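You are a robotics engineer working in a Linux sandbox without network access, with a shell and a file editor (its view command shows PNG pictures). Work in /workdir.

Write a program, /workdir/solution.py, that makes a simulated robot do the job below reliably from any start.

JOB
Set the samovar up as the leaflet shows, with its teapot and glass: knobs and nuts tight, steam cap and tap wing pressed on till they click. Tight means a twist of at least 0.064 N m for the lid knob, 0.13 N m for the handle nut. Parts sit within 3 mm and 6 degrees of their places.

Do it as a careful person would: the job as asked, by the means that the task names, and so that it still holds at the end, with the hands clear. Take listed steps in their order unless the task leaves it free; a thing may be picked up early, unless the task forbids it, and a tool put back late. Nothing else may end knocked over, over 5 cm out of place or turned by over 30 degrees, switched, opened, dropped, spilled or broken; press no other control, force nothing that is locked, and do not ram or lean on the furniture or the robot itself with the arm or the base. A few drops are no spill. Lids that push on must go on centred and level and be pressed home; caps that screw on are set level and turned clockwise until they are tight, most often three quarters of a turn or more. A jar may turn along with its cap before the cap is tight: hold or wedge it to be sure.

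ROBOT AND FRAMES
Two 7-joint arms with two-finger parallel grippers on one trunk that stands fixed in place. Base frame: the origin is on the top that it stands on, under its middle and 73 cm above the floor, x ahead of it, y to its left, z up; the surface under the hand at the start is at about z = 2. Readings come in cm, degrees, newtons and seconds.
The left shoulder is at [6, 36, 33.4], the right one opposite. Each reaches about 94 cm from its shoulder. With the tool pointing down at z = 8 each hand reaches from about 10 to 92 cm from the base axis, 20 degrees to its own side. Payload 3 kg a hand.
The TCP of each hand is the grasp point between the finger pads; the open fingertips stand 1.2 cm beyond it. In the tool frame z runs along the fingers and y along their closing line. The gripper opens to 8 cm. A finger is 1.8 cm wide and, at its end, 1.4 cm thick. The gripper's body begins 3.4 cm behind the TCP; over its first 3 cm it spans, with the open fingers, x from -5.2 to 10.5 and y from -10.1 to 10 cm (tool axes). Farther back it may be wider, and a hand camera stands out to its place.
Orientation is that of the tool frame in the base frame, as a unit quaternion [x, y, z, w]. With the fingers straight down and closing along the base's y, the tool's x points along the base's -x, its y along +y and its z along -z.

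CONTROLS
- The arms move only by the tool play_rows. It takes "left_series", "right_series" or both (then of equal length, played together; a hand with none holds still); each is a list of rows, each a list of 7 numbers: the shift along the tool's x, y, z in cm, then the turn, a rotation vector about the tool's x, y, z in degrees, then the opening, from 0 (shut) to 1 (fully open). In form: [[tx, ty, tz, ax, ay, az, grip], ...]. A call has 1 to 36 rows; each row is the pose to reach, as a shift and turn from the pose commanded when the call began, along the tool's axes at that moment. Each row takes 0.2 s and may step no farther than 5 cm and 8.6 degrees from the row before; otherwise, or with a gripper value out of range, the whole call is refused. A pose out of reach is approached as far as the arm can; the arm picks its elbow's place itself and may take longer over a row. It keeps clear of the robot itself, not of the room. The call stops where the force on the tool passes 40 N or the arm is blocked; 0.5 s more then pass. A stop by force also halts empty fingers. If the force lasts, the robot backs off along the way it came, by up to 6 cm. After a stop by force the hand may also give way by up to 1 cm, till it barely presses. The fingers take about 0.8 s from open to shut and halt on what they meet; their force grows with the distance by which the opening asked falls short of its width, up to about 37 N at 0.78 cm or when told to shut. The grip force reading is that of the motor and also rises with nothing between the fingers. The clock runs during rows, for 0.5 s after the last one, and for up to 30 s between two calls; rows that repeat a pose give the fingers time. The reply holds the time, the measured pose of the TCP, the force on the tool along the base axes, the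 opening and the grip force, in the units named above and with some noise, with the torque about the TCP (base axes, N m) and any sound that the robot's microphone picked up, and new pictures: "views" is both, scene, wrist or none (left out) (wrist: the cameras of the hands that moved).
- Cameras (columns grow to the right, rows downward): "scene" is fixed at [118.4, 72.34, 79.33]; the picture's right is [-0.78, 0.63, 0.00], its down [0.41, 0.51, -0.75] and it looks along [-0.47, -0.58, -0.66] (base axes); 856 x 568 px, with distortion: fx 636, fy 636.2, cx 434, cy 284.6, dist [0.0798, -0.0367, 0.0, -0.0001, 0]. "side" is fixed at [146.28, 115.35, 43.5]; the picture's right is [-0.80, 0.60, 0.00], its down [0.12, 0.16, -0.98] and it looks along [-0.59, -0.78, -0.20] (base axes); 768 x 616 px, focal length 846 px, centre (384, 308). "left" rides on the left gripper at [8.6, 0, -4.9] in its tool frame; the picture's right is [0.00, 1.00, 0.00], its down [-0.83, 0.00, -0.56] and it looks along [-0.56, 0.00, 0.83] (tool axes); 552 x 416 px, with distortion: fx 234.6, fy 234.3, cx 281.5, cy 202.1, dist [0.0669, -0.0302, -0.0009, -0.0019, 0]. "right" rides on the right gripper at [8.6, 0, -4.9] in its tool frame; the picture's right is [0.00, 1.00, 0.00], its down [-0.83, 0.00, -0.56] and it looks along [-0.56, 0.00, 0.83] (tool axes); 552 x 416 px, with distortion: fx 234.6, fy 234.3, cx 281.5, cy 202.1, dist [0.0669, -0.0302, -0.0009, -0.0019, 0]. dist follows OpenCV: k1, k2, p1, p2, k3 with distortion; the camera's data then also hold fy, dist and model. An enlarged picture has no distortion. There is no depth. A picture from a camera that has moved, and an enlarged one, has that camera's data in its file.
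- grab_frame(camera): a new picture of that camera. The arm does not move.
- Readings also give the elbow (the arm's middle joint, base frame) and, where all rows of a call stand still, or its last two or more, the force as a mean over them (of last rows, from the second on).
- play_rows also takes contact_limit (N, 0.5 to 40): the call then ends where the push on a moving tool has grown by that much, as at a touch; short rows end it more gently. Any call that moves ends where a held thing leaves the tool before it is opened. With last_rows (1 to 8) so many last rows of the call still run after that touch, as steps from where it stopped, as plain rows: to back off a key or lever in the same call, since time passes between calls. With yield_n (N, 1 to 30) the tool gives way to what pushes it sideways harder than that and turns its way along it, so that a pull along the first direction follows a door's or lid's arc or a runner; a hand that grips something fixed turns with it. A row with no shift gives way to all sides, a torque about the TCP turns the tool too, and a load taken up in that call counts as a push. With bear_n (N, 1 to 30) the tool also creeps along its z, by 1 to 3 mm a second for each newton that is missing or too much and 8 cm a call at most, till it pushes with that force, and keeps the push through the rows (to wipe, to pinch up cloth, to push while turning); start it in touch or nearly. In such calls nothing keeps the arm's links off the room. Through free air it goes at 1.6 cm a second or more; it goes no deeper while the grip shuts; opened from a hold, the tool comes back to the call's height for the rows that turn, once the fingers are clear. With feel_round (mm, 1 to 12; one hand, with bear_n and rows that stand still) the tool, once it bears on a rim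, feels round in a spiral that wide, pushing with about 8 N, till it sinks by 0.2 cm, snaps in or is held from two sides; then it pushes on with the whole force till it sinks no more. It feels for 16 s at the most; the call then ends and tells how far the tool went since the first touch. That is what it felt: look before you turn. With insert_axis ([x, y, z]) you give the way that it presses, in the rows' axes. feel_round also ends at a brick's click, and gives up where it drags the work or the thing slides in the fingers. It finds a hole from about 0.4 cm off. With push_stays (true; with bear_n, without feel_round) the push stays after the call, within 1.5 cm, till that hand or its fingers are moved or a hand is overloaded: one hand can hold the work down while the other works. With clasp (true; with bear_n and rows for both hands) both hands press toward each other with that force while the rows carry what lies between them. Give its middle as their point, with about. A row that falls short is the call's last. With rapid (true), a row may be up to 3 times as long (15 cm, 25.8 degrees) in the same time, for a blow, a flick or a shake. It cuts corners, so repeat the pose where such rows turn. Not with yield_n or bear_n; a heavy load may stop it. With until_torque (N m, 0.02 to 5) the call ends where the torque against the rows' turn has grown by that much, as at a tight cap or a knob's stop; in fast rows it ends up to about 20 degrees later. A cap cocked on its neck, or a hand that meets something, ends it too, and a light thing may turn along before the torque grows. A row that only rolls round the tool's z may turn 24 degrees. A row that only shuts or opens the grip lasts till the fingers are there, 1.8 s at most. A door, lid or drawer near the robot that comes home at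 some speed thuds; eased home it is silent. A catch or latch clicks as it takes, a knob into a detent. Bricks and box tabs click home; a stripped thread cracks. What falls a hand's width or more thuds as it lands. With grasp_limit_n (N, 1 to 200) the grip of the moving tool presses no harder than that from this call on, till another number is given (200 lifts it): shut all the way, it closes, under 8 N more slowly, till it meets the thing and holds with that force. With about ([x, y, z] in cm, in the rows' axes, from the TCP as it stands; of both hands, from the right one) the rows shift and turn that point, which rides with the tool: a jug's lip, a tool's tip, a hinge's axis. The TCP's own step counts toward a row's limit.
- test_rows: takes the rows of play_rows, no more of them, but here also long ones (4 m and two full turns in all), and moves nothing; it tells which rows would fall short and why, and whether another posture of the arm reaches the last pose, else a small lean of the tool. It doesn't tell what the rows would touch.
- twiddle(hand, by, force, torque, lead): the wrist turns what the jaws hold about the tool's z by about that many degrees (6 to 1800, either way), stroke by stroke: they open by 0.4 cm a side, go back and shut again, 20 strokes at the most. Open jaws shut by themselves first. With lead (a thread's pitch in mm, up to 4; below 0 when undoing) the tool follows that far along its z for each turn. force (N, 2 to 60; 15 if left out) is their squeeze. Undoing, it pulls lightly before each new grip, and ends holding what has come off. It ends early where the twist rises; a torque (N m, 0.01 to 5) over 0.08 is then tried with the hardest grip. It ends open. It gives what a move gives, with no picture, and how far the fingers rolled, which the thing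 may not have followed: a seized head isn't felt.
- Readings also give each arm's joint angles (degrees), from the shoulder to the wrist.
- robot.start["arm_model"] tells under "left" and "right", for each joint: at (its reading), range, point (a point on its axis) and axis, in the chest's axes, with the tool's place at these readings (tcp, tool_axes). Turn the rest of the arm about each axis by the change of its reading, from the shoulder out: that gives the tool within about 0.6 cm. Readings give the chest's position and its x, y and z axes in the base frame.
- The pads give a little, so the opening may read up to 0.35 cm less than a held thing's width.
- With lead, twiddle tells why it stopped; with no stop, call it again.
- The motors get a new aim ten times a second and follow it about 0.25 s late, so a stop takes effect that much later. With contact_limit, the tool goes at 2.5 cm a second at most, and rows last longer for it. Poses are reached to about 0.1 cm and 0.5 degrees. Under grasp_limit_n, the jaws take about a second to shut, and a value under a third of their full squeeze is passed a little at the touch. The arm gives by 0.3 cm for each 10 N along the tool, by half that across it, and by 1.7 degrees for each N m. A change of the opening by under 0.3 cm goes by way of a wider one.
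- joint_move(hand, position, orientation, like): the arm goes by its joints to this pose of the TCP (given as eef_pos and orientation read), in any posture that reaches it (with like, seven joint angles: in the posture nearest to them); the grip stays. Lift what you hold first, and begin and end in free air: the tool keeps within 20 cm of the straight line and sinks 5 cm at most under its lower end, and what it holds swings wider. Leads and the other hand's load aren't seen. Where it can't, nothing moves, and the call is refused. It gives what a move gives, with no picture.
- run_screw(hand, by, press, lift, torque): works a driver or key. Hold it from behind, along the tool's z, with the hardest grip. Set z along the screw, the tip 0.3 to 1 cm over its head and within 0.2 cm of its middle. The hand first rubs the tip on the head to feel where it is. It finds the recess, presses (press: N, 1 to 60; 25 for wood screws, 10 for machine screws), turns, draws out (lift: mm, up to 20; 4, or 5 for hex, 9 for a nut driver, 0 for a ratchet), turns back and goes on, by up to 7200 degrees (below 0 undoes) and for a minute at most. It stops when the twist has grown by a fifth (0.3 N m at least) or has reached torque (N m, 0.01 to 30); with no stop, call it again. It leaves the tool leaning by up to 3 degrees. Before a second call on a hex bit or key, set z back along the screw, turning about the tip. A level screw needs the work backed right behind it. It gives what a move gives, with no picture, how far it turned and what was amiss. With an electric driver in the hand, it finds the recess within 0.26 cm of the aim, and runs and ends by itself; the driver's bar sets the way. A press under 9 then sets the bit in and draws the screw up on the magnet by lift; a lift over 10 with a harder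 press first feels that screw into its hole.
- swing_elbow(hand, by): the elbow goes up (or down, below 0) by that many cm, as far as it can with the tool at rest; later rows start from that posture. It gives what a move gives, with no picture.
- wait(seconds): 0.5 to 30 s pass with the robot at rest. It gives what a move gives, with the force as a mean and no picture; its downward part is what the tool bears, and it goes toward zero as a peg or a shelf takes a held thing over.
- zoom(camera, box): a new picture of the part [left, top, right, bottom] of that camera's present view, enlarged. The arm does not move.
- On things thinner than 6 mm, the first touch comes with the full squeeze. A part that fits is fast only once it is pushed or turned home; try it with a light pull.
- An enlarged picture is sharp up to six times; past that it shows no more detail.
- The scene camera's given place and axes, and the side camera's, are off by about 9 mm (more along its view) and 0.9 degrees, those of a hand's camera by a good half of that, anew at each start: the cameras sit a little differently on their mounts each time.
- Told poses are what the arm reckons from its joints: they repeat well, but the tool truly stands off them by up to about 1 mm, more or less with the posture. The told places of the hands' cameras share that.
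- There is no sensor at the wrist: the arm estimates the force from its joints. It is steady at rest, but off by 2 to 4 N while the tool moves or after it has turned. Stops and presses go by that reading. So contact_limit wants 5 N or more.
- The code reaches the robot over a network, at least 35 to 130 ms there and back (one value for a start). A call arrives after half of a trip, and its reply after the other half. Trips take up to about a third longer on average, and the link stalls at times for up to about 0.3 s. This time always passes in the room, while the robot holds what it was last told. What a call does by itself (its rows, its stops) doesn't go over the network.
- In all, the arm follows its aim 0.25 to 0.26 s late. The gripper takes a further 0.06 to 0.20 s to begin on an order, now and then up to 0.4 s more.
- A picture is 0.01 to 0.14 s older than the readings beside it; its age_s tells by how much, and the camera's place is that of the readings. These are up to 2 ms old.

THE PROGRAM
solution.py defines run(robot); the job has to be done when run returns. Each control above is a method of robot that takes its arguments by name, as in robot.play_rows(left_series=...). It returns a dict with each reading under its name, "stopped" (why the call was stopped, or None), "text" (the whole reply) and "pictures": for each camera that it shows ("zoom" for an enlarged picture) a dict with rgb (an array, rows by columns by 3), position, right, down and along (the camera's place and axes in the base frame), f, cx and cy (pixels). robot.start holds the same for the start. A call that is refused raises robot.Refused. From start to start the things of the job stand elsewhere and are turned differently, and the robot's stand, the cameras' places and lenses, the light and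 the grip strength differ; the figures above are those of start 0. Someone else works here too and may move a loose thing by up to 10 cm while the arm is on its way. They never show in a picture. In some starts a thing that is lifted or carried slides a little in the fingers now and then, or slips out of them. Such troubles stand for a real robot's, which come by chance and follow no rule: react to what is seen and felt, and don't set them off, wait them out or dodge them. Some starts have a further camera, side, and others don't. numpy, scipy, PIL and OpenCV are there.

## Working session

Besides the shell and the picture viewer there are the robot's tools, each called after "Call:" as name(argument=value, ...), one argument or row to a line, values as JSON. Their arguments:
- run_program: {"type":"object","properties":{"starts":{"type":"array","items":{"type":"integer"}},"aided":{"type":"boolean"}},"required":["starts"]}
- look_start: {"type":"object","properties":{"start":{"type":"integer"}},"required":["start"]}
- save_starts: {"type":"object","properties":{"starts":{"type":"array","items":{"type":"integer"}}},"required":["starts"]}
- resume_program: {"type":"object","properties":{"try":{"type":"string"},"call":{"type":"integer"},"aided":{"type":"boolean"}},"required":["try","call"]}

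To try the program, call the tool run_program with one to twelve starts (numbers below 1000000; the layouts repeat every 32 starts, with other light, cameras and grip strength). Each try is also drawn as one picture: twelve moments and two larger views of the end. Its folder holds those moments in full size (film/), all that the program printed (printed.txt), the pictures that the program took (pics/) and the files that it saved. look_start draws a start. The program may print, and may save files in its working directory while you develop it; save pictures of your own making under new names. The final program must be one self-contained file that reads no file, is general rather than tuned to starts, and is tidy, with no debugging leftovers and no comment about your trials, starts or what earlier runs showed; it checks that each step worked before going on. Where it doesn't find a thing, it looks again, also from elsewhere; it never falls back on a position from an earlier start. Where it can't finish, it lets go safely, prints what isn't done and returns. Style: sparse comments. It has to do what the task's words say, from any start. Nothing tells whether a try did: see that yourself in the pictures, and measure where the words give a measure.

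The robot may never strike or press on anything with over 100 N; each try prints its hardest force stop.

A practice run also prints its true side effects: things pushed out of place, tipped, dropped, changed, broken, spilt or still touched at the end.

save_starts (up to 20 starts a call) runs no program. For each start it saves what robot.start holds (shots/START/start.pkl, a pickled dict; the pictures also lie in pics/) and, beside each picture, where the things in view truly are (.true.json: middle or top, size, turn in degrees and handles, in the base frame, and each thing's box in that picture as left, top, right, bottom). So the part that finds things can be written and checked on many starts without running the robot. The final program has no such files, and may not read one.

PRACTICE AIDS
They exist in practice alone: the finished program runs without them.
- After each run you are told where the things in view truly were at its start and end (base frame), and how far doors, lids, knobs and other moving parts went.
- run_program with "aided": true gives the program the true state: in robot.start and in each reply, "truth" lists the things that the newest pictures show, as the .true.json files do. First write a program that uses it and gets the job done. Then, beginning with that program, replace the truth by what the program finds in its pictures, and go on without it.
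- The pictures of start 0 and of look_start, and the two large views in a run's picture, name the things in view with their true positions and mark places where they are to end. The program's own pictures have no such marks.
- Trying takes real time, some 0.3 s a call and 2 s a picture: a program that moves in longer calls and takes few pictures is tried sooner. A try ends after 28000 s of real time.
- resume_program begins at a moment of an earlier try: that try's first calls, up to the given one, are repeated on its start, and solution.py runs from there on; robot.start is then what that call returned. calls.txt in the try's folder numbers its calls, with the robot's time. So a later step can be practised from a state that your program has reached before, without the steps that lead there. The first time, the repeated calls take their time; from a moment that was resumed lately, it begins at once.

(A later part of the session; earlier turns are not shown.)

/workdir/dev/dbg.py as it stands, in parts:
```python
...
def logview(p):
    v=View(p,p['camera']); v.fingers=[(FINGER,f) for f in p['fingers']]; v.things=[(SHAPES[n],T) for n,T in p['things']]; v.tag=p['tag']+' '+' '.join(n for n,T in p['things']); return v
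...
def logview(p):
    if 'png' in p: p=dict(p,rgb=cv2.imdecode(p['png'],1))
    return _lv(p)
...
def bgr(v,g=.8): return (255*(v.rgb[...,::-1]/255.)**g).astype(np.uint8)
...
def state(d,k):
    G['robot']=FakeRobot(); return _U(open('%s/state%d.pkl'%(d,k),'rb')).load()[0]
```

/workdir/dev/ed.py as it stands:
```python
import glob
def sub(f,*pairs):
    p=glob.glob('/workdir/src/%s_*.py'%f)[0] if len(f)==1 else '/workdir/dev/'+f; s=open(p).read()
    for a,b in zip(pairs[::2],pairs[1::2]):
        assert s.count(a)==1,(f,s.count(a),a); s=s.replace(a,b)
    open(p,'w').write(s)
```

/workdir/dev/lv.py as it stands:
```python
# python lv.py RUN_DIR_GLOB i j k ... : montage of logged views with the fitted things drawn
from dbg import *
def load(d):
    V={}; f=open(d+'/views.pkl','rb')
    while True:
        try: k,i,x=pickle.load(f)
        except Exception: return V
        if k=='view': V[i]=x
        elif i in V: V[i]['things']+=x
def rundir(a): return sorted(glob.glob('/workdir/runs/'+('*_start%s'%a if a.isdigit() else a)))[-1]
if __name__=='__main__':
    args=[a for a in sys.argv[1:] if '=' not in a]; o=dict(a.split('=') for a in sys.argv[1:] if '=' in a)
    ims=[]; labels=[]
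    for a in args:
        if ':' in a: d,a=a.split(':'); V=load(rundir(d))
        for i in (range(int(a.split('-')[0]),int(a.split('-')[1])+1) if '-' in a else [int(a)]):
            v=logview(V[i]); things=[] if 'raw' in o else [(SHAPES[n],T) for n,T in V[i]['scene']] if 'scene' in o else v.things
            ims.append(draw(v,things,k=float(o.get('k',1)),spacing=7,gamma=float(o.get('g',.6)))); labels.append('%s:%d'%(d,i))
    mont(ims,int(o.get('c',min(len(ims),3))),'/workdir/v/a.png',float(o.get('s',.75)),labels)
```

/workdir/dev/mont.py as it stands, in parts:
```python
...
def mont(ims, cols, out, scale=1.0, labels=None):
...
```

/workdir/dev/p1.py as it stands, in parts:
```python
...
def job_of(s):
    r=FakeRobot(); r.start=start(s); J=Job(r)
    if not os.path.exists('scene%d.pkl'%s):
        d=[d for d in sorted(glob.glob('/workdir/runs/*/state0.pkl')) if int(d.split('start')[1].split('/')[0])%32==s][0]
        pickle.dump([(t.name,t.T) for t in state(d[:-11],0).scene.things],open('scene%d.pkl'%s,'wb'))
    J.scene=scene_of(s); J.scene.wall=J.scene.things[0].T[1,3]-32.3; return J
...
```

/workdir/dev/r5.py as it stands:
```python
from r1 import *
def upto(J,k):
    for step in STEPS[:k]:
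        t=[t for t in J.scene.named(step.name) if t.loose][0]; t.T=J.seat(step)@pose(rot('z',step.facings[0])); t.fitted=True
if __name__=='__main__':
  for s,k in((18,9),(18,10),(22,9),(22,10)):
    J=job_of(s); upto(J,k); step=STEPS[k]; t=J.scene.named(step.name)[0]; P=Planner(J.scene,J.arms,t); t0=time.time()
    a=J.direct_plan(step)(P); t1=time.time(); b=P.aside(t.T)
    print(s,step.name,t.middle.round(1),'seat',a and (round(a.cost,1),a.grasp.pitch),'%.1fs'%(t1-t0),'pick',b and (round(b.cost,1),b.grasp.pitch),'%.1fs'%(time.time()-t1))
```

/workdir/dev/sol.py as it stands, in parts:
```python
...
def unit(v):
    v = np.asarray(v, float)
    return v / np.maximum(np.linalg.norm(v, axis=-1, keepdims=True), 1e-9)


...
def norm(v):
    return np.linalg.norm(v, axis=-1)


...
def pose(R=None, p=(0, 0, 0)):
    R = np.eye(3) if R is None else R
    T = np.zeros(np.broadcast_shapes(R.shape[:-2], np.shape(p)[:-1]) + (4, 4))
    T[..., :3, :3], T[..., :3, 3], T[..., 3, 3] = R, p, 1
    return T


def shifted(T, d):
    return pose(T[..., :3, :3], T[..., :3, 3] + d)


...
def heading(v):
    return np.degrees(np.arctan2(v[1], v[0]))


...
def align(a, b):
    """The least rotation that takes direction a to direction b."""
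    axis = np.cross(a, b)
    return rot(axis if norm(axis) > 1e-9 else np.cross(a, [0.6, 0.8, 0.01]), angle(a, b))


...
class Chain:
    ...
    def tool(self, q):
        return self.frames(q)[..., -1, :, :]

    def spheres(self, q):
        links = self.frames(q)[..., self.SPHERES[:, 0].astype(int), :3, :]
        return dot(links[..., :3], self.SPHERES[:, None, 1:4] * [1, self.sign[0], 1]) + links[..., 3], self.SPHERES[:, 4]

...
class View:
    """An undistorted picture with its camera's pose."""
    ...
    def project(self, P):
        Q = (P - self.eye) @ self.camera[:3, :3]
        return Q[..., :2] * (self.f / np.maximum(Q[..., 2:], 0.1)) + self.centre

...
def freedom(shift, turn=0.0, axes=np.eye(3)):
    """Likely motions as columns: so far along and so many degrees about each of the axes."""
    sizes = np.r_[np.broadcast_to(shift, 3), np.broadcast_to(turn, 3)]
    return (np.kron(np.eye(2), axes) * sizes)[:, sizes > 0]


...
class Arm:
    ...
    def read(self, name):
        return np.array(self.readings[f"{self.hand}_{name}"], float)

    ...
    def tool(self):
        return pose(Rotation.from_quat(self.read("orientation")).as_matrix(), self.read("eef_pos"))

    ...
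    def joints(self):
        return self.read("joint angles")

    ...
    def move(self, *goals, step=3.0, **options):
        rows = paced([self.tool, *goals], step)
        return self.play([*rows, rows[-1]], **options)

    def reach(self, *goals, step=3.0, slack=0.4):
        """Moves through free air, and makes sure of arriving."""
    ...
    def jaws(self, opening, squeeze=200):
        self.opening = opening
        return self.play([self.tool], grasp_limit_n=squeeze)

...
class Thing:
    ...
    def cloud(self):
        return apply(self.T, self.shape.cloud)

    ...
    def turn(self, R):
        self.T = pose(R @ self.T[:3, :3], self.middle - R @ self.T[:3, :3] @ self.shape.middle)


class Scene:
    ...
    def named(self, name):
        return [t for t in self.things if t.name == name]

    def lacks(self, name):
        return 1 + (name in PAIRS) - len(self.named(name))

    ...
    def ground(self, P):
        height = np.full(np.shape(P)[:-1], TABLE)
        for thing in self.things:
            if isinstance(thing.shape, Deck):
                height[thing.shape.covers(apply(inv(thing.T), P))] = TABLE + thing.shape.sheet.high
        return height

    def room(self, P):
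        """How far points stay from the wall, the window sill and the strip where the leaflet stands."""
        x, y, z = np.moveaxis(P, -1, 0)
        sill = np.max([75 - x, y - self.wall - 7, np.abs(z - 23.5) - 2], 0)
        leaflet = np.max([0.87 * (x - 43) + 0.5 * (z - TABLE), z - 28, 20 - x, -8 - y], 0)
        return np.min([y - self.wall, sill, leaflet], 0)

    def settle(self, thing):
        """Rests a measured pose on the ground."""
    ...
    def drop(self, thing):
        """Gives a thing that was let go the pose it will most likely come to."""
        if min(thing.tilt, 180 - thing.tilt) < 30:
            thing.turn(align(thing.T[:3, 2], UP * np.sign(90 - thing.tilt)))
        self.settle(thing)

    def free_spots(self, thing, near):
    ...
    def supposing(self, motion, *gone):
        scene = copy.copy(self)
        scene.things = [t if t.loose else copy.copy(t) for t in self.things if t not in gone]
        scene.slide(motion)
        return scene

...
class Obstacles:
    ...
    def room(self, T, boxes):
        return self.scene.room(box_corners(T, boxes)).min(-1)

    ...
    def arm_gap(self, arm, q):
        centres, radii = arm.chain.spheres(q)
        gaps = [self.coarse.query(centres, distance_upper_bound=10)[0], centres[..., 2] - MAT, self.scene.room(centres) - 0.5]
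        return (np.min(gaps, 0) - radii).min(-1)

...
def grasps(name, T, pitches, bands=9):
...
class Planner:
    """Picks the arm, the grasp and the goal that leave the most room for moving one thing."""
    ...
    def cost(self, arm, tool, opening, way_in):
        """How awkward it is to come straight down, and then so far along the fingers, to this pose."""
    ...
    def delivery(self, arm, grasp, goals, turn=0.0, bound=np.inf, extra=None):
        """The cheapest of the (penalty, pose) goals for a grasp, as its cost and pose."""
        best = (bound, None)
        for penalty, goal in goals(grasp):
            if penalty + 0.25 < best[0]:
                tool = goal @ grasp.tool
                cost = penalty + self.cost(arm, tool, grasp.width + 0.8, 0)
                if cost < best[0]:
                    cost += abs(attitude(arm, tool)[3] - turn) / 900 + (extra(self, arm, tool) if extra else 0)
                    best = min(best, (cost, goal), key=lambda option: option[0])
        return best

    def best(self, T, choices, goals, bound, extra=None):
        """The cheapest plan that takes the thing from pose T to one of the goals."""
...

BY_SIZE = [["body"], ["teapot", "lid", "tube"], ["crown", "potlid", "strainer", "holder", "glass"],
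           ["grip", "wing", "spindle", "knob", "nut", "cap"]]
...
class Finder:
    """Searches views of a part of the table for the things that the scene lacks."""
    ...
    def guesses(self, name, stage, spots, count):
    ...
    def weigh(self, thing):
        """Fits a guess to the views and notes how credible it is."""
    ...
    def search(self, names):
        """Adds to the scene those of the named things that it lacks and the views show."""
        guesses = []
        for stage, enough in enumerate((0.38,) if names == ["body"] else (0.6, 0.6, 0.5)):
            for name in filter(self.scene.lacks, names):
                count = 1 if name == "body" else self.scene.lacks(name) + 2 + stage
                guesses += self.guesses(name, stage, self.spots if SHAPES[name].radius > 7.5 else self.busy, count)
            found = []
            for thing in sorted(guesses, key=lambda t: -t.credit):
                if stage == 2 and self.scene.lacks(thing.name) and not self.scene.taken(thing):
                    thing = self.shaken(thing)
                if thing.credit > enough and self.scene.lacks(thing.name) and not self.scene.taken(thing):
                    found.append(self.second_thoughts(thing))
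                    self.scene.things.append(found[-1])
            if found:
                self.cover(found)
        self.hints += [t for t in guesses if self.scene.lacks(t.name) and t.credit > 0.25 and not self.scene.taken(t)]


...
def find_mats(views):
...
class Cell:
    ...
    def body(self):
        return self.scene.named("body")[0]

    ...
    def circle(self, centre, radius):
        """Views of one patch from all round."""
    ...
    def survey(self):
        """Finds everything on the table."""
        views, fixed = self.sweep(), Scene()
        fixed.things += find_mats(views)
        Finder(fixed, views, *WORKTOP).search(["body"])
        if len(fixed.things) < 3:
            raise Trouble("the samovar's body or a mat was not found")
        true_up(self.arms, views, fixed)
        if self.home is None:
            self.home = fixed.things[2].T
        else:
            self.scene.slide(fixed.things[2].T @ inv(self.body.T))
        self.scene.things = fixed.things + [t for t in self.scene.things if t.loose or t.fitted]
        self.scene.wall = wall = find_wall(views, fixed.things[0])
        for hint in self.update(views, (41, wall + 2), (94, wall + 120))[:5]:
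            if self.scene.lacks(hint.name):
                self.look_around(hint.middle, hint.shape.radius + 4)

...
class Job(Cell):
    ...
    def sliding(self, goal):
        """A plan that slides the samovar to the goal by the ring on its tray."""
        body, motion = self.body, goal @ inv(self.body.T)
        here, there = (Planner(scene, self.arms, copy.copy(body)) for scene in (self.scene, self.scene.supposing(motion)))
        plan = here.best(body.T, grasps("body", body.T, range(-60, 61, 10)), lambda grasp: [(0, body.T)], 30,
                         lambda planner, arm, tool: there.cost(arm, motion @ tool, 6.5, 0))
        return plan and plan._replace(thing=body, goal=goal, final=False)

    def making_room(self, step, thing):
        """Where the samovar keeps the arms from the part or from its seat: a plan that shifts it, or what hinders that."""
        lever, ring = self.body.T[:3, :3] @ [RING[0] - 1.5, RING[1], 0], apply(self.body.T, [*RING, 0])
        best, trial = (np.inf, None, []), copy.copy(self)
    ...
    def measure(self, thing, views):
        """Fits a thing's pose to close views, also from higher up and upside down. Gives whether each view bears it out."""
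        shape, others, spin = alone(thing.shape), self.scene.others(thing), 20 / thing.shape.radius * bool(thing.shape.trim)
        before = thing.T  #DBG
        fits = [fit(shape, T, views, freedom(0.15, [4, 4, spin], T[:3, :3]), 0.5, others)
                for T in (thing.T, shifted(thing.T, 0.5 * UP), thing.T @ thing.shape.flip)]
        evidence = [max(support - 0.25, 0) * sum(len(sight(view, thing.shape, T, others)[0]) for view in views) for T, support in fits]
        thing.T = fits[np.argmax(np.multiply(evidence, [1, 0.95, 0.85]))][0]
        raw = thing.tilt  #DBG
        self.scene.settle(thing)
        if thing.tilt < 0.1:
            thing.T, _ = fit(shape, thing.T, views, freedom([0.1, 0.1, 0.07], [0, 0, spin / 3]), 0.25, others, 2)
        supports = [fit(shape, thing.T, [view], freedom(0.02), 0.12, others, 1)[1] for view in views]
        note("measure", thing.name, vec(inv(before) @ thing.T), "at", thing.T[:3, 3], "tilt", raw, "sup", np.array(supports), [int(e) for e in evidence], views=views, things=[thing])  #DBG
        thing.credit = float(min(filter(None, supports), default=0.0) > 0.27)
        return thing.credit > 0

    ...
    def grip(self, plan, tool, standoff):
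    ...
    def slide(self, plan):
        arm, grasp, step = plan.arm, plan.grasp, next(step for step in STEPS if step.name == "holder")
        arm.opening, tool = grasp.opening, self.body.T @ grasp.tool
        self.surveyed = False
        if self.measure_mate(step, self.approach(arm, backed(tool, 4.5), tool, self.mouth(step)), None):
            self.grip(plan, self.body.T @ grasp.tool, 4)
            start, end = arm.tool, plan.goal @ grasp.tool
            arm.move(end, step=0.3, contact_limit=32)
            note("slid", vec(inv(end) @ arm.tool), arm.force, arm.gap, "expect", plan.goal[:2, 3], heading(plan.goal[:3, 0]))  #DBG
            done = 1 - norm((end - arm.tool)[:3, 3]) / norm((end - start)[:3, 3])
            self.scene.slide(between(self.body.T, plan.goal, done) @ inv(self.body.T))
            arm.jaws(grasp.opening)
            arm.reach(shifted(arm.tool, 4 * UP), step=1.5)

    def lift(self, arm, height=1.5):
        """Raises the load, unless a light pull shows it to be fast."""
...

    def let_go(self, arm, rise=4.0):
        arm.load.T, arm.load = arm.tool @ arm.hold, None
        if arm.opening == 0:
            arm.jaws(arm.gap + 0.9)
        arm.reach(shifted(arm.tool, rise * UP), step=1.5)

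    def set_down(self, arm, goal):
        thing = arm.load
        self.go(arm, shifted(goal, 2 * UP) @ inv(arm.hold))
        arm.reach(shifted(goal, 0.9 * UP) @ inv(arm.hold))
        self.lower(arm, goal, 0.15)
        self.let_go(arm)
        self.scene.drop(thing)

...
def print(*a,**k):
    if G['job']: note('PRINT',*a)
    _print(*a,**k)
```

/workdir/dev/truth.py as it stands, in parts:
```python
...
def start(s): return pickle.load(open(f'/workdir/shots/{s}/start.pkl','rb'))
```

```bash
cd /workdir; dev/sm 27 24 10
```

```text
--27
73|57 SCENE peg mat 0 (69,-24), cup mat 0 (69,34), body 55 (57,3), tube 91 (83,-29), lid 85 (52,-19) t7, teapot 76 (61,39), potlid 93 (85,10), straine
155|206 knob stage [59.00 -20.60 2.80] t0 right cost 4.88 pitch 15 w 1.90 yaw 90 89
196|273 knob stage [59.00 -20.60 2.80] t0 right cost 4.91 pitch -15 w 1.90 yaw 80 134
261|374 grip stage [57.00 -24.60 2.80] t0 right cost 6.72 pitch 60 w 2.34 yaw 86 0
326|476 nut stage [67.20 -17.80 3.09] t17 right cost 15.03 pitch 75 w 1.86 yaw -87 -45
401|589 wing stage [48.39 -23.21 3.14] t99 left cost 37.72 pitch 120 w 1.90 yaw -189 45
421|628 wing stage [56.71 -21.31 3.00] t11 right cost 16.46 pitch 67 w 1.90 yaw 44 135
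444|661 replan 0.48
444|661 wing stage [49.00 -14.60 2.95] t90 right cost 33.04 pitch -82 w 1.90 yaw 230 179
449|672 route fault 0.17
466|694 PRINT the right arm was held up; looking again
494|733 SCENE  LACKS []
494|733 wing stage [49.00 -14.60 2.95] t90 left cost 33.45 pitch -105 w 1.90 yaw -128 -180
516|770 wing stage [56.71 -21.31 3.00] t11 right cost 15.69 pitch 67 w 1.90 yaw 0 135
535|801 route fault 2.34
554|836 PRINT the wing is not where it was; looking again
564|857 SCENE wing 76 (57,-23) t76 LACKS []
564|857 wing stage [47.00 -14.60 2.00] t0 right cost 7.47 pitch -30 w 0.50 yaw -97 135
774|1176 END
--24
69|50 SCENE peg mat 0 (69,-24), cup mat 0 (69,34), body 61 (70,7), tube 97 (67,-17), lid 92 (53,-21) t8, teapot 84 (63,43), potlid 105 (73,34), crown 
241|337 PRINT the grip is not where it was; looking again
258|366 SCENE grip 88 (44,-3) LACKS []
267|382 PRINT the grip slipped out of the fingers; looking again
285|416 SCENE grip 101 (54,-1) t89 LACKS []
285|416 grip stage [65.85 -17.45 6.87] t174 right cost 8.06 pitch 67 w 2.34 yaw 73 -45
328|485 grip stage [57.00 -26.02 2.99] t11 right cost 12.61 pitch -52 w 2.34 yaw 209 90
402|609   ! play_rows [73.77 -2.02 24.29] thud  13 (right hand): the held thing left the tool
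402|609 PRINT the nut slipped out of the fingers; looking again
417|636 SCENE nut 86 (67,-12) LACKS []
444|672 nut stage [65.00 -16.60 2.80] t0 right cost 4.59 pitch -7 w 1.86 yaw 89 89
490|741 glass stage [65.60 -18.60 5.00] t90 right cost 15.55 pitch 82 w 3.55 yaw 93 0
510|808 body stage [66.17 5.82 2.00] t0 left cost 15.20 pitch 30 w 5.44 yaw 88 91
521|860 slid [-0.32 -0.43 -0.19 0.44 -0.24 -0.61] [12.50 4.50 1.10] 5.37 expect [66.17 5.82] 1.79
523|863 short [0.39 0.43 0.20 -0.28 0 0.43] [4.50 58.20 13.00 70.50 24.70 47.70 86.70]
581|916 SURVEY LACKS []
610|975 wing stage [47.00 13.42 2.00] t0 left cost 4.90 pitch -15 w 3.10 yaw -67 -180
638|1017 PRINT the wing slipped out of the fingers; looking again
653|1045 SCENE  LACKS []
775|1210 holder stage [64.00 34.42 2.80] t0 left cost 5.79 pitch 7 w 4.20 yaw -119 -135
817|1289 glass stage [59.00 -18.58 2.80] t0 right cost 6.42 pitch 60 w 4.40 yaw 1 0
864|1383 END
--10
69|50 SCENE peg mat 0 (68,-24), cup mat 0 (69,34), body 76 (72,6), lid 93 (53,-20), teapot 90 (61,39), tube 82 (66,-43) t89, potlid 114 (75,39), glass
70|81 tube stage [67.00 -21.75 17.80] t180 right cost 4.88 pitch -45 w 3.80 yaw 88 135
194|266 knob stage [65.00 -15.75 2.80] t0 right cost 4.88 pitch -15 w 1.90 yaw 0 89
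262|375 grip stage [64.00 -15.75 2.80] t0 right cost 5.84 pitch 45 w 2.34 yaw -120 -45
301|436 nut stage [56.00 -15.75 2.80] t0 right cost 4.98 pitch 0 w 1.86 yaw 50 89
343|506 body stage [66.02 0.10 2.00] t0 right cost 4.50 pitch 0 w 5.44 yaw 39 51
358|561 slid [-6.34 1.30 0.08 -0.36 0.21 8.01] [-10.00 -3.10 2.20] 0 expect [66.02 0.10] -168.56
418|612 SURVEY LACKS []
418|612 body stage [63.99 1.25 2.00] t0 right cost 5.18 pitch 0 w 5.44 yaw 41 42
432|665 slid [-5.74 -1.23 0.06 0 0 0.53] [-0.20 -0.70 0.20] 0 expect [63.99 1.25] -177.52
485|712 SURVEY LACKS []
485|712 body stage [63.42 1.07 2.00] t0 right cost 5.47 pitch 0 w 5.44 yaw 39 41
499|765 slid [-5.73 -1.18 0.02 -0.11 -0.04 1.39] [-1.90 0.80 0.80] 0 expect [63.42 1.07] -178.48
558|811 SURVEY LACKS []
558|811 body stage [65.16 -0.47 2.00] t0 left cost 4.65 pitch 0 w 5.44 yaw 38 50
568|859 slid [-4.90 1.06 0.10 -0.26 0.01 6.55] [-10.20 -5.00 0.60] 0 expect [65.16 -0.47] -169.40
570|862 short [-0.61 -0.06 -0.14 0.13 -0.32 0.11] [36.60 35.00 2.50 108.00 -2.50 37.00 84.70]
633|919 SURVEY LACKS []
633|919 body stage [66.61 0.16 2.00] t0 right cost 4.50 pitch 0 w 5.44 yaw 41 49
646|972 slid [-2.63 0.39 0.03 -0.16 -0.20 3.10] [1.40 -0.30 -0.60] 0 expect [66.61 0.16] -170.12
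697|1017 SURVEY LACKS []
697|1017 body stage [65.02 0.30 2.00] t0 left cost 4.93 pitch 0 w 5.44 yaw 44 44
705|1063 slid [-2.61 -0.80 -0.01 0.45 -0.19 0.03] [-0.10 -0.40 -2.60] 0 expect [65.02 0.30] -175.05
765|1113 SURVEY LACKS []
765|1113 body stage [64.24 0.08 2.00] t0 right cost 5.00 pitch 0 w 5.44 yaw 43 43
778|1165 slid [-2.72 -0.50 0.12 -0.02 0.36 0.07] [-0.80 -1.40 1.00] 0 expect [64.24 0.08] -176.35
830|1207 SURVEY LACKS []
830|1207 body stage [63.22 1.62 2.00] t0 right cost 6.08 pitch 0 w 5.44 yaw 41 34
843|1260 slid [-1.29 -0.95 0.02 -0.11 -0.03 -1.28] [1.20 0.50 0.20] 0 expect [63.22 1.62] 174.97
896|1307 PRINT the samovar's body or a mat was not found; looking again
896|1307 PRINT Stopped: debug limit. Not done: nut, spindle, wing, crown, teapot, strainer, potlid, holder, glass.
900|1316 END
```

```bash
cd /workdir; dev/lg 24 286 345 | cut -c1-130; dev/lg 27 402 470 | cut -c1-130;  dev/lg 27 517 556 | cut -c1-130; dev/lg 10 | grep -o "body [0-9]* (" | tr '\n' ' '; dev/lg 24 | grep -o "body [0-9]* (" | tr '\n' ' '; awk '$1>=463 && $1<=466 {printf "%s %s %.0f:",$1,$2,$3; for(i=4;i<=10;i++) printf " %.0f",$i; print " f",$14,$15,$16}' runs/028_start27/joints.txt
```

```text
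body 76 ( body 51 ( body 51 ( body 53 ( body 50 ( body 51 ( body 50 ( body 50 ( body 61 ( body 51 ( 463 -1 692: -31 21 28 154 -58 -9 -178 f 0.0 -1.2 -2.4
464 -1 692: -31 21 28 154 -58 -9 -178 f 0.0 -1.2 -2.4
465 -1 693: -34 22 30 154 -59 -8 -178 f 1.1 0.2 -4.9
466 -1 694: -34 22 31 154 -59 -8 -178 f -0.2 -0.2 -2.2
```

```bash
cd /workdir; cat dev/lg; cat > dev/lc <<'EOF'
#!/bin/bash
# log lines between two call numbers
/workdir/dev/lg $1 | awk -F'|' -v a=$2 -v b=$3 '$1>=a && $1<=b' | sed -E 's/ cpu [0-9.]+$//' | cut -c1-${W:-135}
EOF
chmod +x dev/lc; dev/lc 24 286 345; dev/lc 27 402 470;  dev/lc 27 517 556; awk '$1>=455 && $1<=463 {printf "%s %s %.0f:",$1,$2,$3; for(i=4;i<=10;i++) printf " %.0f",$i; print " f",$14,$15,$16}' runs/028_start27/joints.txt
```

```text
#!/bin/bash
# lg START [FROM_STEP [TO_STEP]]
d=$(ls -d /workdir/runs/*_start$1 | tail -1)
if [ -n "$2" ]; then sed -n "/STEP $2 /,/STEP ${3:-99} /p" $d/log.txt; else cat $d/log.txt; fi | grep -v '! joint_move.*None None' | sed 's/-0\.00/0/g; s/ 0\.00/ 0/g; s/stopped in row//; s/; the commanded.*//; s/the force on the tool changed by as much as was asked/touch/' | cut -c1-${W:-200}
293|431 measure grip [0.04 0.02 0.01 0.54 -1.37 0] at [64.66 -38.99 3.17] tilt 90.05 sup [0.59 0.67] [224, 95, 224] v91,92
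296|436 took [-0.01 -0.08 -0.03 -0.30 -0.12 0.24] gap -0.33 f [1.10 1.20 -1.60]
302|448 lower [-0.04 -0.06 0.03 -0.11 0.16 0.08] f [-1.50 0.50 1.80] gap 2.01 False
304|451 PLAN grip seat right cost 0.81 pitch 0 w 2.34 yaw -65 -61
310|458 measure grip [-0.01 -0.21 0.06 0 0 0] at [66.21 -17.78 2.86] tilt 0.23 sup [0.63 0.82] [263, 262, 263] v93,94
313|463 took [-0.01 0.01 0.02 0.06 0.10 0.01] gap -0.15 f [0.10 0.10 0.50]
318|469 mate body [-0.04 0.03 -0.01] 0.02 sup 0.68 v95,96
319|469 hold -0.01 [-0.01 0 -0.03 -0.20 -0.30 0] gap 2.19 sup 0.88 v97
322|479 lower [0.04 -0.04 0.10 -0.30 0.27 0.02] f [1.80 -0.10 1.70] gap 2.19 True
327|483 measure grip [-0.03 0.02 0.06 0 0 0] at [69.61 -3.51 13.86] tilt 0.31 sup [0.81 0.73] [260, 258, 260] v98,99
327|483 VERIFY grip [0.03 0.06 0]
328|485 ==== STEP 6 grip
328|485 PLAN grip stage [57.00 -26.02 2.99] t11 right cost 12.61 pitch -52 w 2.34 yaw 209 90
333|500 route fault 0.10
341|509 measure grip [0 0.04 -0.06 0.77 0.26 0] at [55.51 0.38 3.16] tilt 89.87 sup [0.71 0.69] [202, 196, 202] v100,101
344|514 took [-0.04 0.01 -0.02 0.01 -0.09 -0.49] gap -0.32 f [0.10 1.10 1.30]
345|516 route fault 0.10
408|603 measure wing [-0.22 0.01 0.11 1.40 0.75 5.25] at [87.18 30.89 3.28] tilt 107.83 sup [0.57 0.55] [181, 94, 0] v118,119
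411|608 took [0.11 0.02 -0.21 0.02 0.37 -0.14] gap -0.14 f [-0.60 -1.10 3.10]
419|626 lower [-0.04 -0.03 -0.04 -0.40 -0.06 0.21] f [-1.90 0.30 2.00] gap 1.76 False
421|628 PLAN wing stage [56.71 -21.31 3.00] t11 right cost 16.46 pitch 67 w 1.90 yaw 44 135
425|638 route fault 0.10
433|648 route fault 0.10
444|661 measure wing [0.07 0.49 0.34 5.85 -2.87 7.98] at [47.85 -23.11 3.19] tilt 103.04 sup [0.46 0.56] [178, 33, 0] v120,121
444|661 replan 0.48
444|661 PLAN wing stage [49.00 -14.60 2.95] t90 right cost 33.04 pitch -82 w 1.90 yaw 230 179
449|672 route fault 0.17
464|691 measure wing [-0.02 0.02 -0.03 1.92 0.80 -1.30] at [47.86 -23.07 3.18] tilt 102.15 sup [0.50 0.46] [161, 150, 0] v122,123
465|693   ! play_rows [46.41 -24.78 7.17] None  2 (right hand): the arm was blocked (forearm on something outside)
466|694   ! play_rows [46.41 -24.74 7.22] None  3 (right hand): the arm was blocked (forearm on something outside)
466|694 PRINT the right arm was held up; looking again
468|695   ! play_rows [46.39 -24.69 7.23] None  2 (right hand): the arm was blocked (forearm on something outside)
468|695 route fault 0.10
470|699   ! joint_move [46.41 -24.64 7.28] None stopped (right hand): the arm was blocked (forearm on something outside)
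531|794 measure wing [-0.13 -0.02 0.49 2.32 5.55 -3.50] at [48.53 -14.53 3.07] tilt 95.90 sup [0.34 0.45] [109, 0, 0] v130,131
534|799 took [0.00 0 -0.02 -0.05 -0.16 -0.06] gap -0.11 f [-0.60 -0.90 0.40]
535|801 route fault 2.34
544|824 lower [0.03 0.06 -0.06 0.06 -0.13 0.01] f [2.40 -1.00 2.20] gap 1.79 False
546|827 PLAN wing seat right cost 1.20 pitch -12 w 3.10 yaw 148 194
554|836 measure wing [-0.16 0.37 0 0 0 3.38] at [57.11 -21.16 2.80] tilt 5.39 sup [0.16 0.18] [0, 0, 0] v132,133
554|836 PRINT the wing is not where it was; looking again
455 -1 682: -21 16 26 153 19 2 -35 f -0.7 0.9 -2.9
456 -1 683: -24 16 27 153 6 -0 -54 f -0.6 -2.1 -2.3
457 -1 684: -24 17 27 154 -1 -1 -78 f -1.1 -2.6 -2.4
458 -1 685: -26 18 26 154 -15 -3 -96 f 0.4 -0.1 -1.4
459 -1 687: -28 19 28 154 -23 -4 -119 f 0.6 -3.5 -3.1
460 -1 688: -28 19 26 154 -38 -6 -136 f 0.8 -1.5 -3.8
461 -1 689: -29 20 27 155 -42 -8 -162 f 0.4 -1.5 -4.1
462 -1 691: -29 21 26 154 -58 -9 -178 f -0.2 -1.5 -3.5
463 -1 692: -31 21 28 154 -58 -9 -178 f 0.0 -1.2 -2.4
```

```bash
cd /workdir/dev; python - <<'EOF'
from r5 import *
J=job_of(27); a=J.arms[0]; q=np.array([-34,22,30,154,-59,-8,-178.]); c,r=a.chain.spheres(q); print(np.c_[c,r][9:].round(1), J.scene.wall)
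ims=[]
for s in (27,3,24,9):
    v=View(start(s)['pictures']['scene']); im=bgr(v,.6).copy()
    for p in c[11:15]: cv2.circle(im,tuple(v.project(p*[1,1,0]+UP*2).astype(int).tolist()),2,(0,255,0),-1)
    ims.append(cv2.resize(cv2.getRectSubPix(im,(200,130),tuple(map(float,v.project(np.array([40.,-42,5]))))),None,fx=2.5,fy=2.5,interpolation=cv2.INTER_CUBIC))
mont(ims,2,'/workdir/v/a.png')
EOF
python lv.py 27:120 121 130 131 132 133 c=3 s=.5 2>&1 | tail -3; cp ../v/a.png ../v/b.png; python - <<'EOF'
from r5 import *
J=job_of(27); a=J.arms[0]; q=np.array([-34,22,30,154,-59,-8,-178.]); c,r=a.chain.spheres(q)
ims=[]
for s in (27,3):
    v=View(start(s)['pictures']['scene']); im=bgr(v,.6).copy()
    for p in c[11:15]: cv2.circle(im,tuple(v.project(p*[1,1,0]+UP*2).astype(int).tolist()),2,(0,255,0),-1)
    ims.append(cv2.resize(cv2.getRectSubPix(im,(200,130),tuple(map(float,v.project(np.array([40.,-42,5]))))),None,fx=2.5,fy=2.5,interpolation=cv2.INTER_CUBIC))
mont(ims,2,'/workdir/v/a.png')
EOF
```

```text
[[ 34.  -41.   44.4   5.7]
 [ 31.7 -37.4  38.1   5. ]
 [ 33.5 -36.8  31.3   4.5]
 [ 29.6 -33.6  30.3   4.8]
 [ 30.6 -32.4  23.5   5.4]
 [ 36.9 -37.3  23.5   5.6]
 [ 41.1 -31.8  30.3   4.8]
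 [ 42.4 -30.2  24.7   4.8]
 [ 43.2 -29.   21.    4.8]] -55.88958932758426
```

View /workdir/v/a.png

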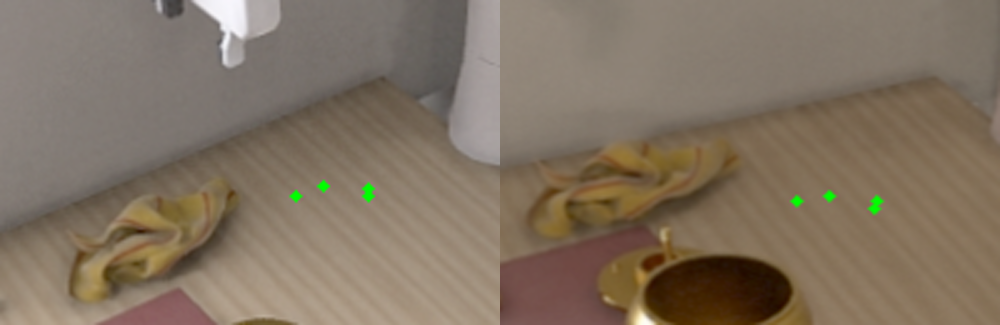

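View /workdir/v/b.png

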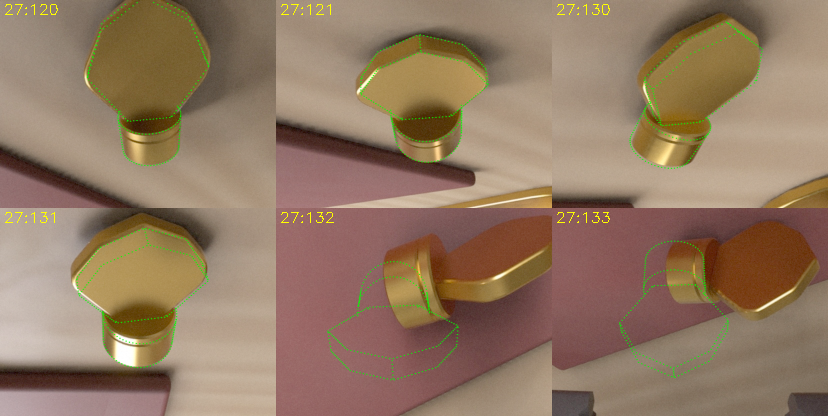

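```bash
cd /workdir/dev; ls ../runs/028_start27/film/ | tr '\n' ' '; grep -l "forearm\|elbow on\|upper arm\|on something" ../runs/*/log.txt; python - <<'EOF'
from r5 import *
J=state('/workdir/runs/028_start27',10); a=J.arms[0]; q=np.array([-34,22,30,154,-59,-8,-178.]); c,r=a.chain.spheres(q); print(c[3:9].round(0).tolist(), J.scene.wall, J.scene.room(c)-r)
R=[]
for f in sorted(glob.glob('/workdir/runs/02[0-8]*/joints.txt')):
    A=np.array([l.split()[:10] for l in open(f)],float); A=A[A[:,1]<0]; c,r=a.chain.spheres(A[:,3:10]); i=c[...,1].min(1).argmin(); R.append((f.split('/')[3][1:].replace('start',''),c[i,c[i,:,1].argmin()].round().tolist(),int(A[:,8].min())))
print(sorted(R,key=lambda r:r[1][1])[:6],sorted(R,key=lambda r:r[2])[:4])
fs=sorted(glob.glob('/workdir/runs/028_start27/film/*.png')); s0=View(start(0)['pictures']['side'])
mont([cv2.imread(fs[7]),bgr(s0,.6)],2,'/workdir/v/a.png',.65)
EOF
```

```text
00_0s.png 01_40s.png 02_102s.png 03_152s.png 04_216s.png 05_305s.png 06_380s.png 07_528s.png 08_730s.png 09_900s.png 10_1052s.png 11_1176s.png ../runs/016_start0/log.txt
../runs/016_start23/log.txt
../runs/018_start18/log.txt
../runs/028_start27/log.txt
[[20.0, -38.0, 58.0], [24.0, -37.0, 61.0], [24.0, -43.0, 60.0], [23.0, -49.0, 59.0], [29.0, -45.0, 55.0], [33.0, -42.0, 50.0]] -55.7 [11.287 10.03   9.908 11.958 13.458  7.106  0.754  4.915  7.997  9.036 13.279 14.382 17.298 17.91  12.842 19.039 17.364 16.247]
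[('28_27', [23.0, -49.0, 59.0], -27), ('21_21', [2.0, -48.0, 64.0], 20), ('28_24', [62.0, -48.0, 30.0], -32), ('26_12', [31.0, -47.0, 52.0], 14), ('26_14', [-0.0, -47.0, 64.0], -9), ('26_25', [24.0, -47.0, 59.0], 3)] [('28_24', [62.0, -48.0, 30.0], -32), ('28_27', [23.0, -49.0, 59.0], -27), ('27_29', [31.0, -45.0, 53.0], -17), ('26_14', [-0.0, -47.0, 64.0], -9)]
```

View /workdir/v/a.png

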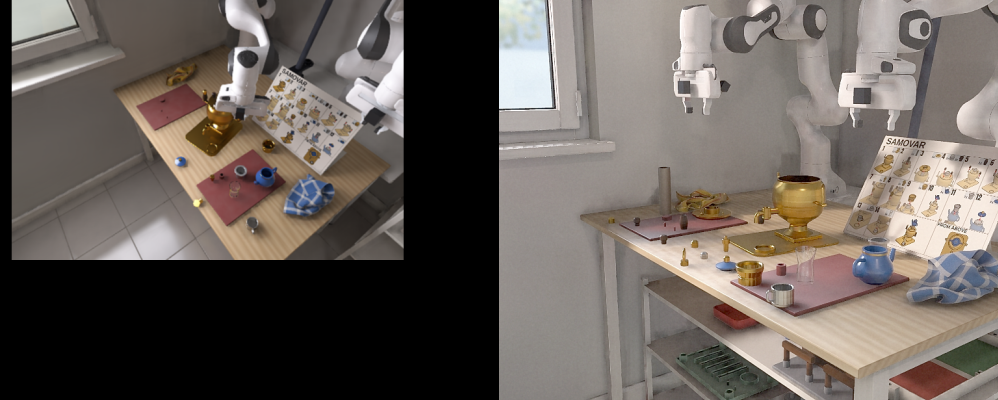

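```bash
cd /workdir/dev; python - <<'EOF'
from ed import sub
sub('g','''    def room(self, P):
        """How far points stay from the wall, the window sill and the strip where the leaflet stands."""
        x, y, z = np.moveaxis(P, -1, 0)
''','''    def room(self, P, margin=0.0):
        """How far points stay from the strip where the leaflet stands and, less the margin, from the wall and the window sill."""
        x, y, z = np.moveaxis(P, -1, 0)
''','np.min([y - self.wall, sill, leaflet], 0)','np.min([y - self.wall - margin, sill - margin, leaflet], 0)',
'self.scene.room(centres) - 0.5]','self.scene.room(centres, 2) - 0.4]',
'''        if min(thing.tilt, 180 - thing.tilt) < 30:
            thing.turn(align(thing.T[:3, 2], UP * np.sign(90 - thing.tilt)))
        self.settle(thing)
''','''        cloud = thing.shape.cloud
        faces = ConvexHull(cloud - cloud.mean(0)).equations
        for _ in range(3):
            normals = faces[:, :3] @ thing.T[:3, :3].T
            thing.turn(align(normals[np.argmax(normals[:, 2] / faces[:, 3])], -UP))
        thing.T = shifted(thing.T, UP * (self.ground(thing.cloud) - thing.cloud[:, 2]).max())
        self.settle(thing)
''')
sub('h','''cost = penalty + self.cost(arm, tool, grasp.width + 0.8, 0)''','''cost = penalty + self.cost(arm, tool, grasp.width + 0.8, 0 if extra else 4)''')
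sub('i','''        for stage, enough in enumerate((0.38,) if names == ["body"] else (0.6, 0.6, 0.5)):
            for name in filter(self.scene.lacks, names):
                count = 1 if name == "body" else self.scene.lacks(name) + 2 + stage
                guesses += self.guesses(name, stage, self.spots if SHAPES[name].radius > 7.5 else self.busy, count)
''','''        for stage, enough in enumerate((0.6, 0.6, 0.5)):
            for name in filter(self.scene.lacks, names):
                spots = self.spots if SHAPES[name].radius > 7.5 else self.busy
                guesses += self.guesses(name, stage, spots, self.scene.lacks(name) + 2 + stage)
''','''BY_SIZE = [["body"], ["teapot"''','''BY_SIZE = [["teapot"''')
sub('j','''        Finder(fixed, views, *WORKTOP).search(["body"])
        if len(fixed.things) < 3:
''','''        finder = Finder(fixed, views, *WORKTOP)
        bodies = finder.guesses("body", 0, finder.spots, 3) + [finder.weigh(copy.copy(t)) for t in self.scene.named("body")]
        fixed.things += sorted((t for t in bodies if t.credit > 0.33), key=lambda t: t.credit)[-1:]
        if len(fixed.things) < 3:
''')
sub('k','''    def let_go(self, arm, rise=4.0):
        arm.load.T, arm.load = arm.tool @ arm.hold, None
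        if arm.opening == 0:
            arm.jaws(arm.gap + 0.9)
        arm.reach(shifted(arm.tool, rise * UP), step=1.5)
''','''    def let_go(self, arm, away=UP):
        arm.load.T, arm.load = arm.tool @ arm.hold, None
        if arm.opening == 0:
            arm.jaws(arm.gap + 0.9)
        arm.reach(shifted(arm.tool, 4 * away), step=1.5)
''','''        self.let_go(arm)
        self.scene.drop(thing)''','''        self.let_go(arm, -arm.tool[:3, 2])
        self.scene.drop(thing)''',
'''        here, there = (Planner(scene, self.arms, copy.copy(body)) for scene in (self.scene, self.scene.supposing(motion)))
        plan = here.best(body.T, grasps("body", body.T, range(-60, 61, 10)), lambda grasp: [(0, body.T)], 30,
                         lambda planner, arm, tool: there.cost(arm, motion @ tool, 6.5, 0))
''','''        here, there = (Planner(scene, self.arms, copy.copy(body)) for scene in (self.scene, self.scene.supposing(motion)))
        way = unit((goal - body.T)[:3] @ [*RING, 0, 1])

        def extra(planner, arm, tool):
            return there.cost(arm, motion @ tool, 6.5, 0) + 20 * norm(np.cross(way, tool[:3, 1])) ** 2

        plan = here.best(body.T, grasps("body", body.T, range(-60, 61, 10)), lambda grasp: [(0, body.T)], 20, extra)
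''',
'''            self.grip(plan, self.body.T @ grasp.tool, 4)
            start, end = arm.tool, plan.goal @ grasp.tool
''','''            start, end = shifted(np.array([self.body.T, plan.goal]) @ grasp.tool, -0.1 * UP)
            self.grip(plan, start, 4)
''',
'''            arm.reach(shifted(arm.tool, 4 * UP), step=1.5)

    def lift''','''            arm.move(shifted(arm.tool, 4 * UP), step=1.5)

    def lift''',
'''        raw = thing.tilt  #DBG
''','''        if thing.tilt > 5:
            thing.T, _ = fit(shape, thing.T, views, freedom(0.15, [4, 4, spin], thing.T[:3, :3]), 0.5, others)
        raw = thing.tilt  #DBG
''')
EOF
python - <<'EOF'
from r5 import *
S=Scene()
for n in HOLDS:
    if n=='body': continue
    r=[]
    for tl in (12,18,90,100,174):
        t=Thing(n,pose(rot('y',tl),(60,0,5))); S.drop(t); r.append(int(t.tilt+.5))
    print(n,r,end='; ')
print()
import re
for f in sorted(glob.glob('/workdir/runs/02[3-8]*/log.txt')):
    L=open(f).read().split('\n')
    for i,l in enumerate(L):
        if 'slipped' in l or 'shifted in' in l:
            j=max(k for k in range(i) if ' took ' in L[k]); tm=lambda l:int(l.split('|')[1].split()[0])
            print(f.split('/')[3],l.split('the ')[1][:14],'dt',tm(l)-tm(L[j]),'calls',int(l.split('|')[0])-int(L[j].split('|')[0]),[x.split()[1] for x in L[j+1:i]],end=' | ')
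print()
d=rundir('28_start10') if 0 else '/workdir/runs/028_start10'; V=load(d); vs=[logview(p) for p in (V.values() if isinstance(V,dict) else V) if 846<p['call']<=896]
f=Scene(); f.things+=find_mats(vs); F=Finder(f,vs,*WORKTOP); print(len(vs),[(t.name,t.T[:2,3]) for t in f.things],[(round(t.credit,2),t.T[:2,3],int(heading(t.T[:3,0]))) for t in F.guesses('body',0,F.spots,3)])
EOF
```

```text
tube [0, 90, 90, 90, 0]; lid [0, 0, 90, 180, 180]; cap [0, 0, 90, 90, 180]; knob [0, 0, 90, 90, 180]; grip [0, 0, 90, 90, 0]; nut [0, 0, 90, 90, 180]; spindle [79, 79, 90, 90, 90]; wing [0, 0, 104, 104, 104]; crown [0, 0, 82, 82, 180]; teapot [0, 0, 65, 95, 180]; strainer [0, 0, 82, 82, 180]; potlid [0, 0, 134, 134, 180]; holder [0, 0, 0, 90, 178]; glass [0, 0, 86, 86, 180]; 
023_start0 right hand; lo dt 4 calls 2 ['!'] | 026_start14 crown slipped  dt 3 calls 2 ['!'] | 027_start3 lid slipped ou dt 8 calls 4 ['!'] | 028_start24 grip slipped o dt 4 calls 2 ['!'] | 028_start24 nut slipped ou dt 5 calls 2 ['!'] | 028_start24 wing slipped o dt 2 calls 1 [] | 
32 [('peg mat', array([ 68.196, -23.824])), ('cup mat', array([69.378, 34.397]))] [(np.float64(0.44), array([68.005,  3.206]), 174), (np.float64(-0.56), array([92.692, 41.133]), 162), (np.float64(-0.37), array([46.17 , 48.143]), 38)]
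```

```bash
cd /workdir; wc -l src/*; ls dev; ls runs 2>/dev/null | tail -5; ls
```

```text
   101 src/a_head.py
   180 src/b_shapes.py
    94 src/c_parts.py
    83 src/d_kin.py
   154 src/e_vision.py
   172 src/f_arm.py
   192 src/g_scene.py
   240 src/h_plan.py
   244 src/i_find.py
   159 src/j_cell.py
   430 src/k_job.py
  2049 total
__pycache__
b0.pkl
base0.py
build.py
bundle.py
d1.py
d2.py
d3.py
d4.py
d5.py
d6.py
dbg.py
ed.py
exp1.py
f1.py
frozen
he0.pkl
hooks.py
jv.py
lc
leaf.pkl
lg
lv.py
m1.py
m10.py
m11.py
m12.py
m13.py
m2.py
m3.py
m4.py
m5.py
m6.py
m7.py
m8.py
m9.py
mats.pkl
mock.py
mont.py
o1
o2
p1.py
p2.py
prof.py
q1.py
q2.py
q3.py
r1.py
r2.py
r3.py
r4.py
r5.py
scene0.pkl
scene10.pkl
scene12.pkl
scene13.pkl
scene14.pkl
scene15.pkl
scene16.pkl
scene18.pkl
scene2.pkl
scene21.pkl
scene22.pkl
scene23.pkl
scene24.pkl
scene25.pkl
scene27.pkl
scene29.pkl
scene3.pkl
scene30.pkl
scene4.pkl
scene7.pkl
scene8.pkl
scene9.pkl
show.py
sm
sol.py
state_a.pkl
state_b.pkl
state_c.pkl
state_d.pkl
state_e.pkl
state_f.pkl
t1.py
t2.py
truth.py
tune.py
027_start3
027_start9
028_start10
028_start24
028_start27
dev
pics
runs
shots
solution.py
src
src_bak027
start0
v
```

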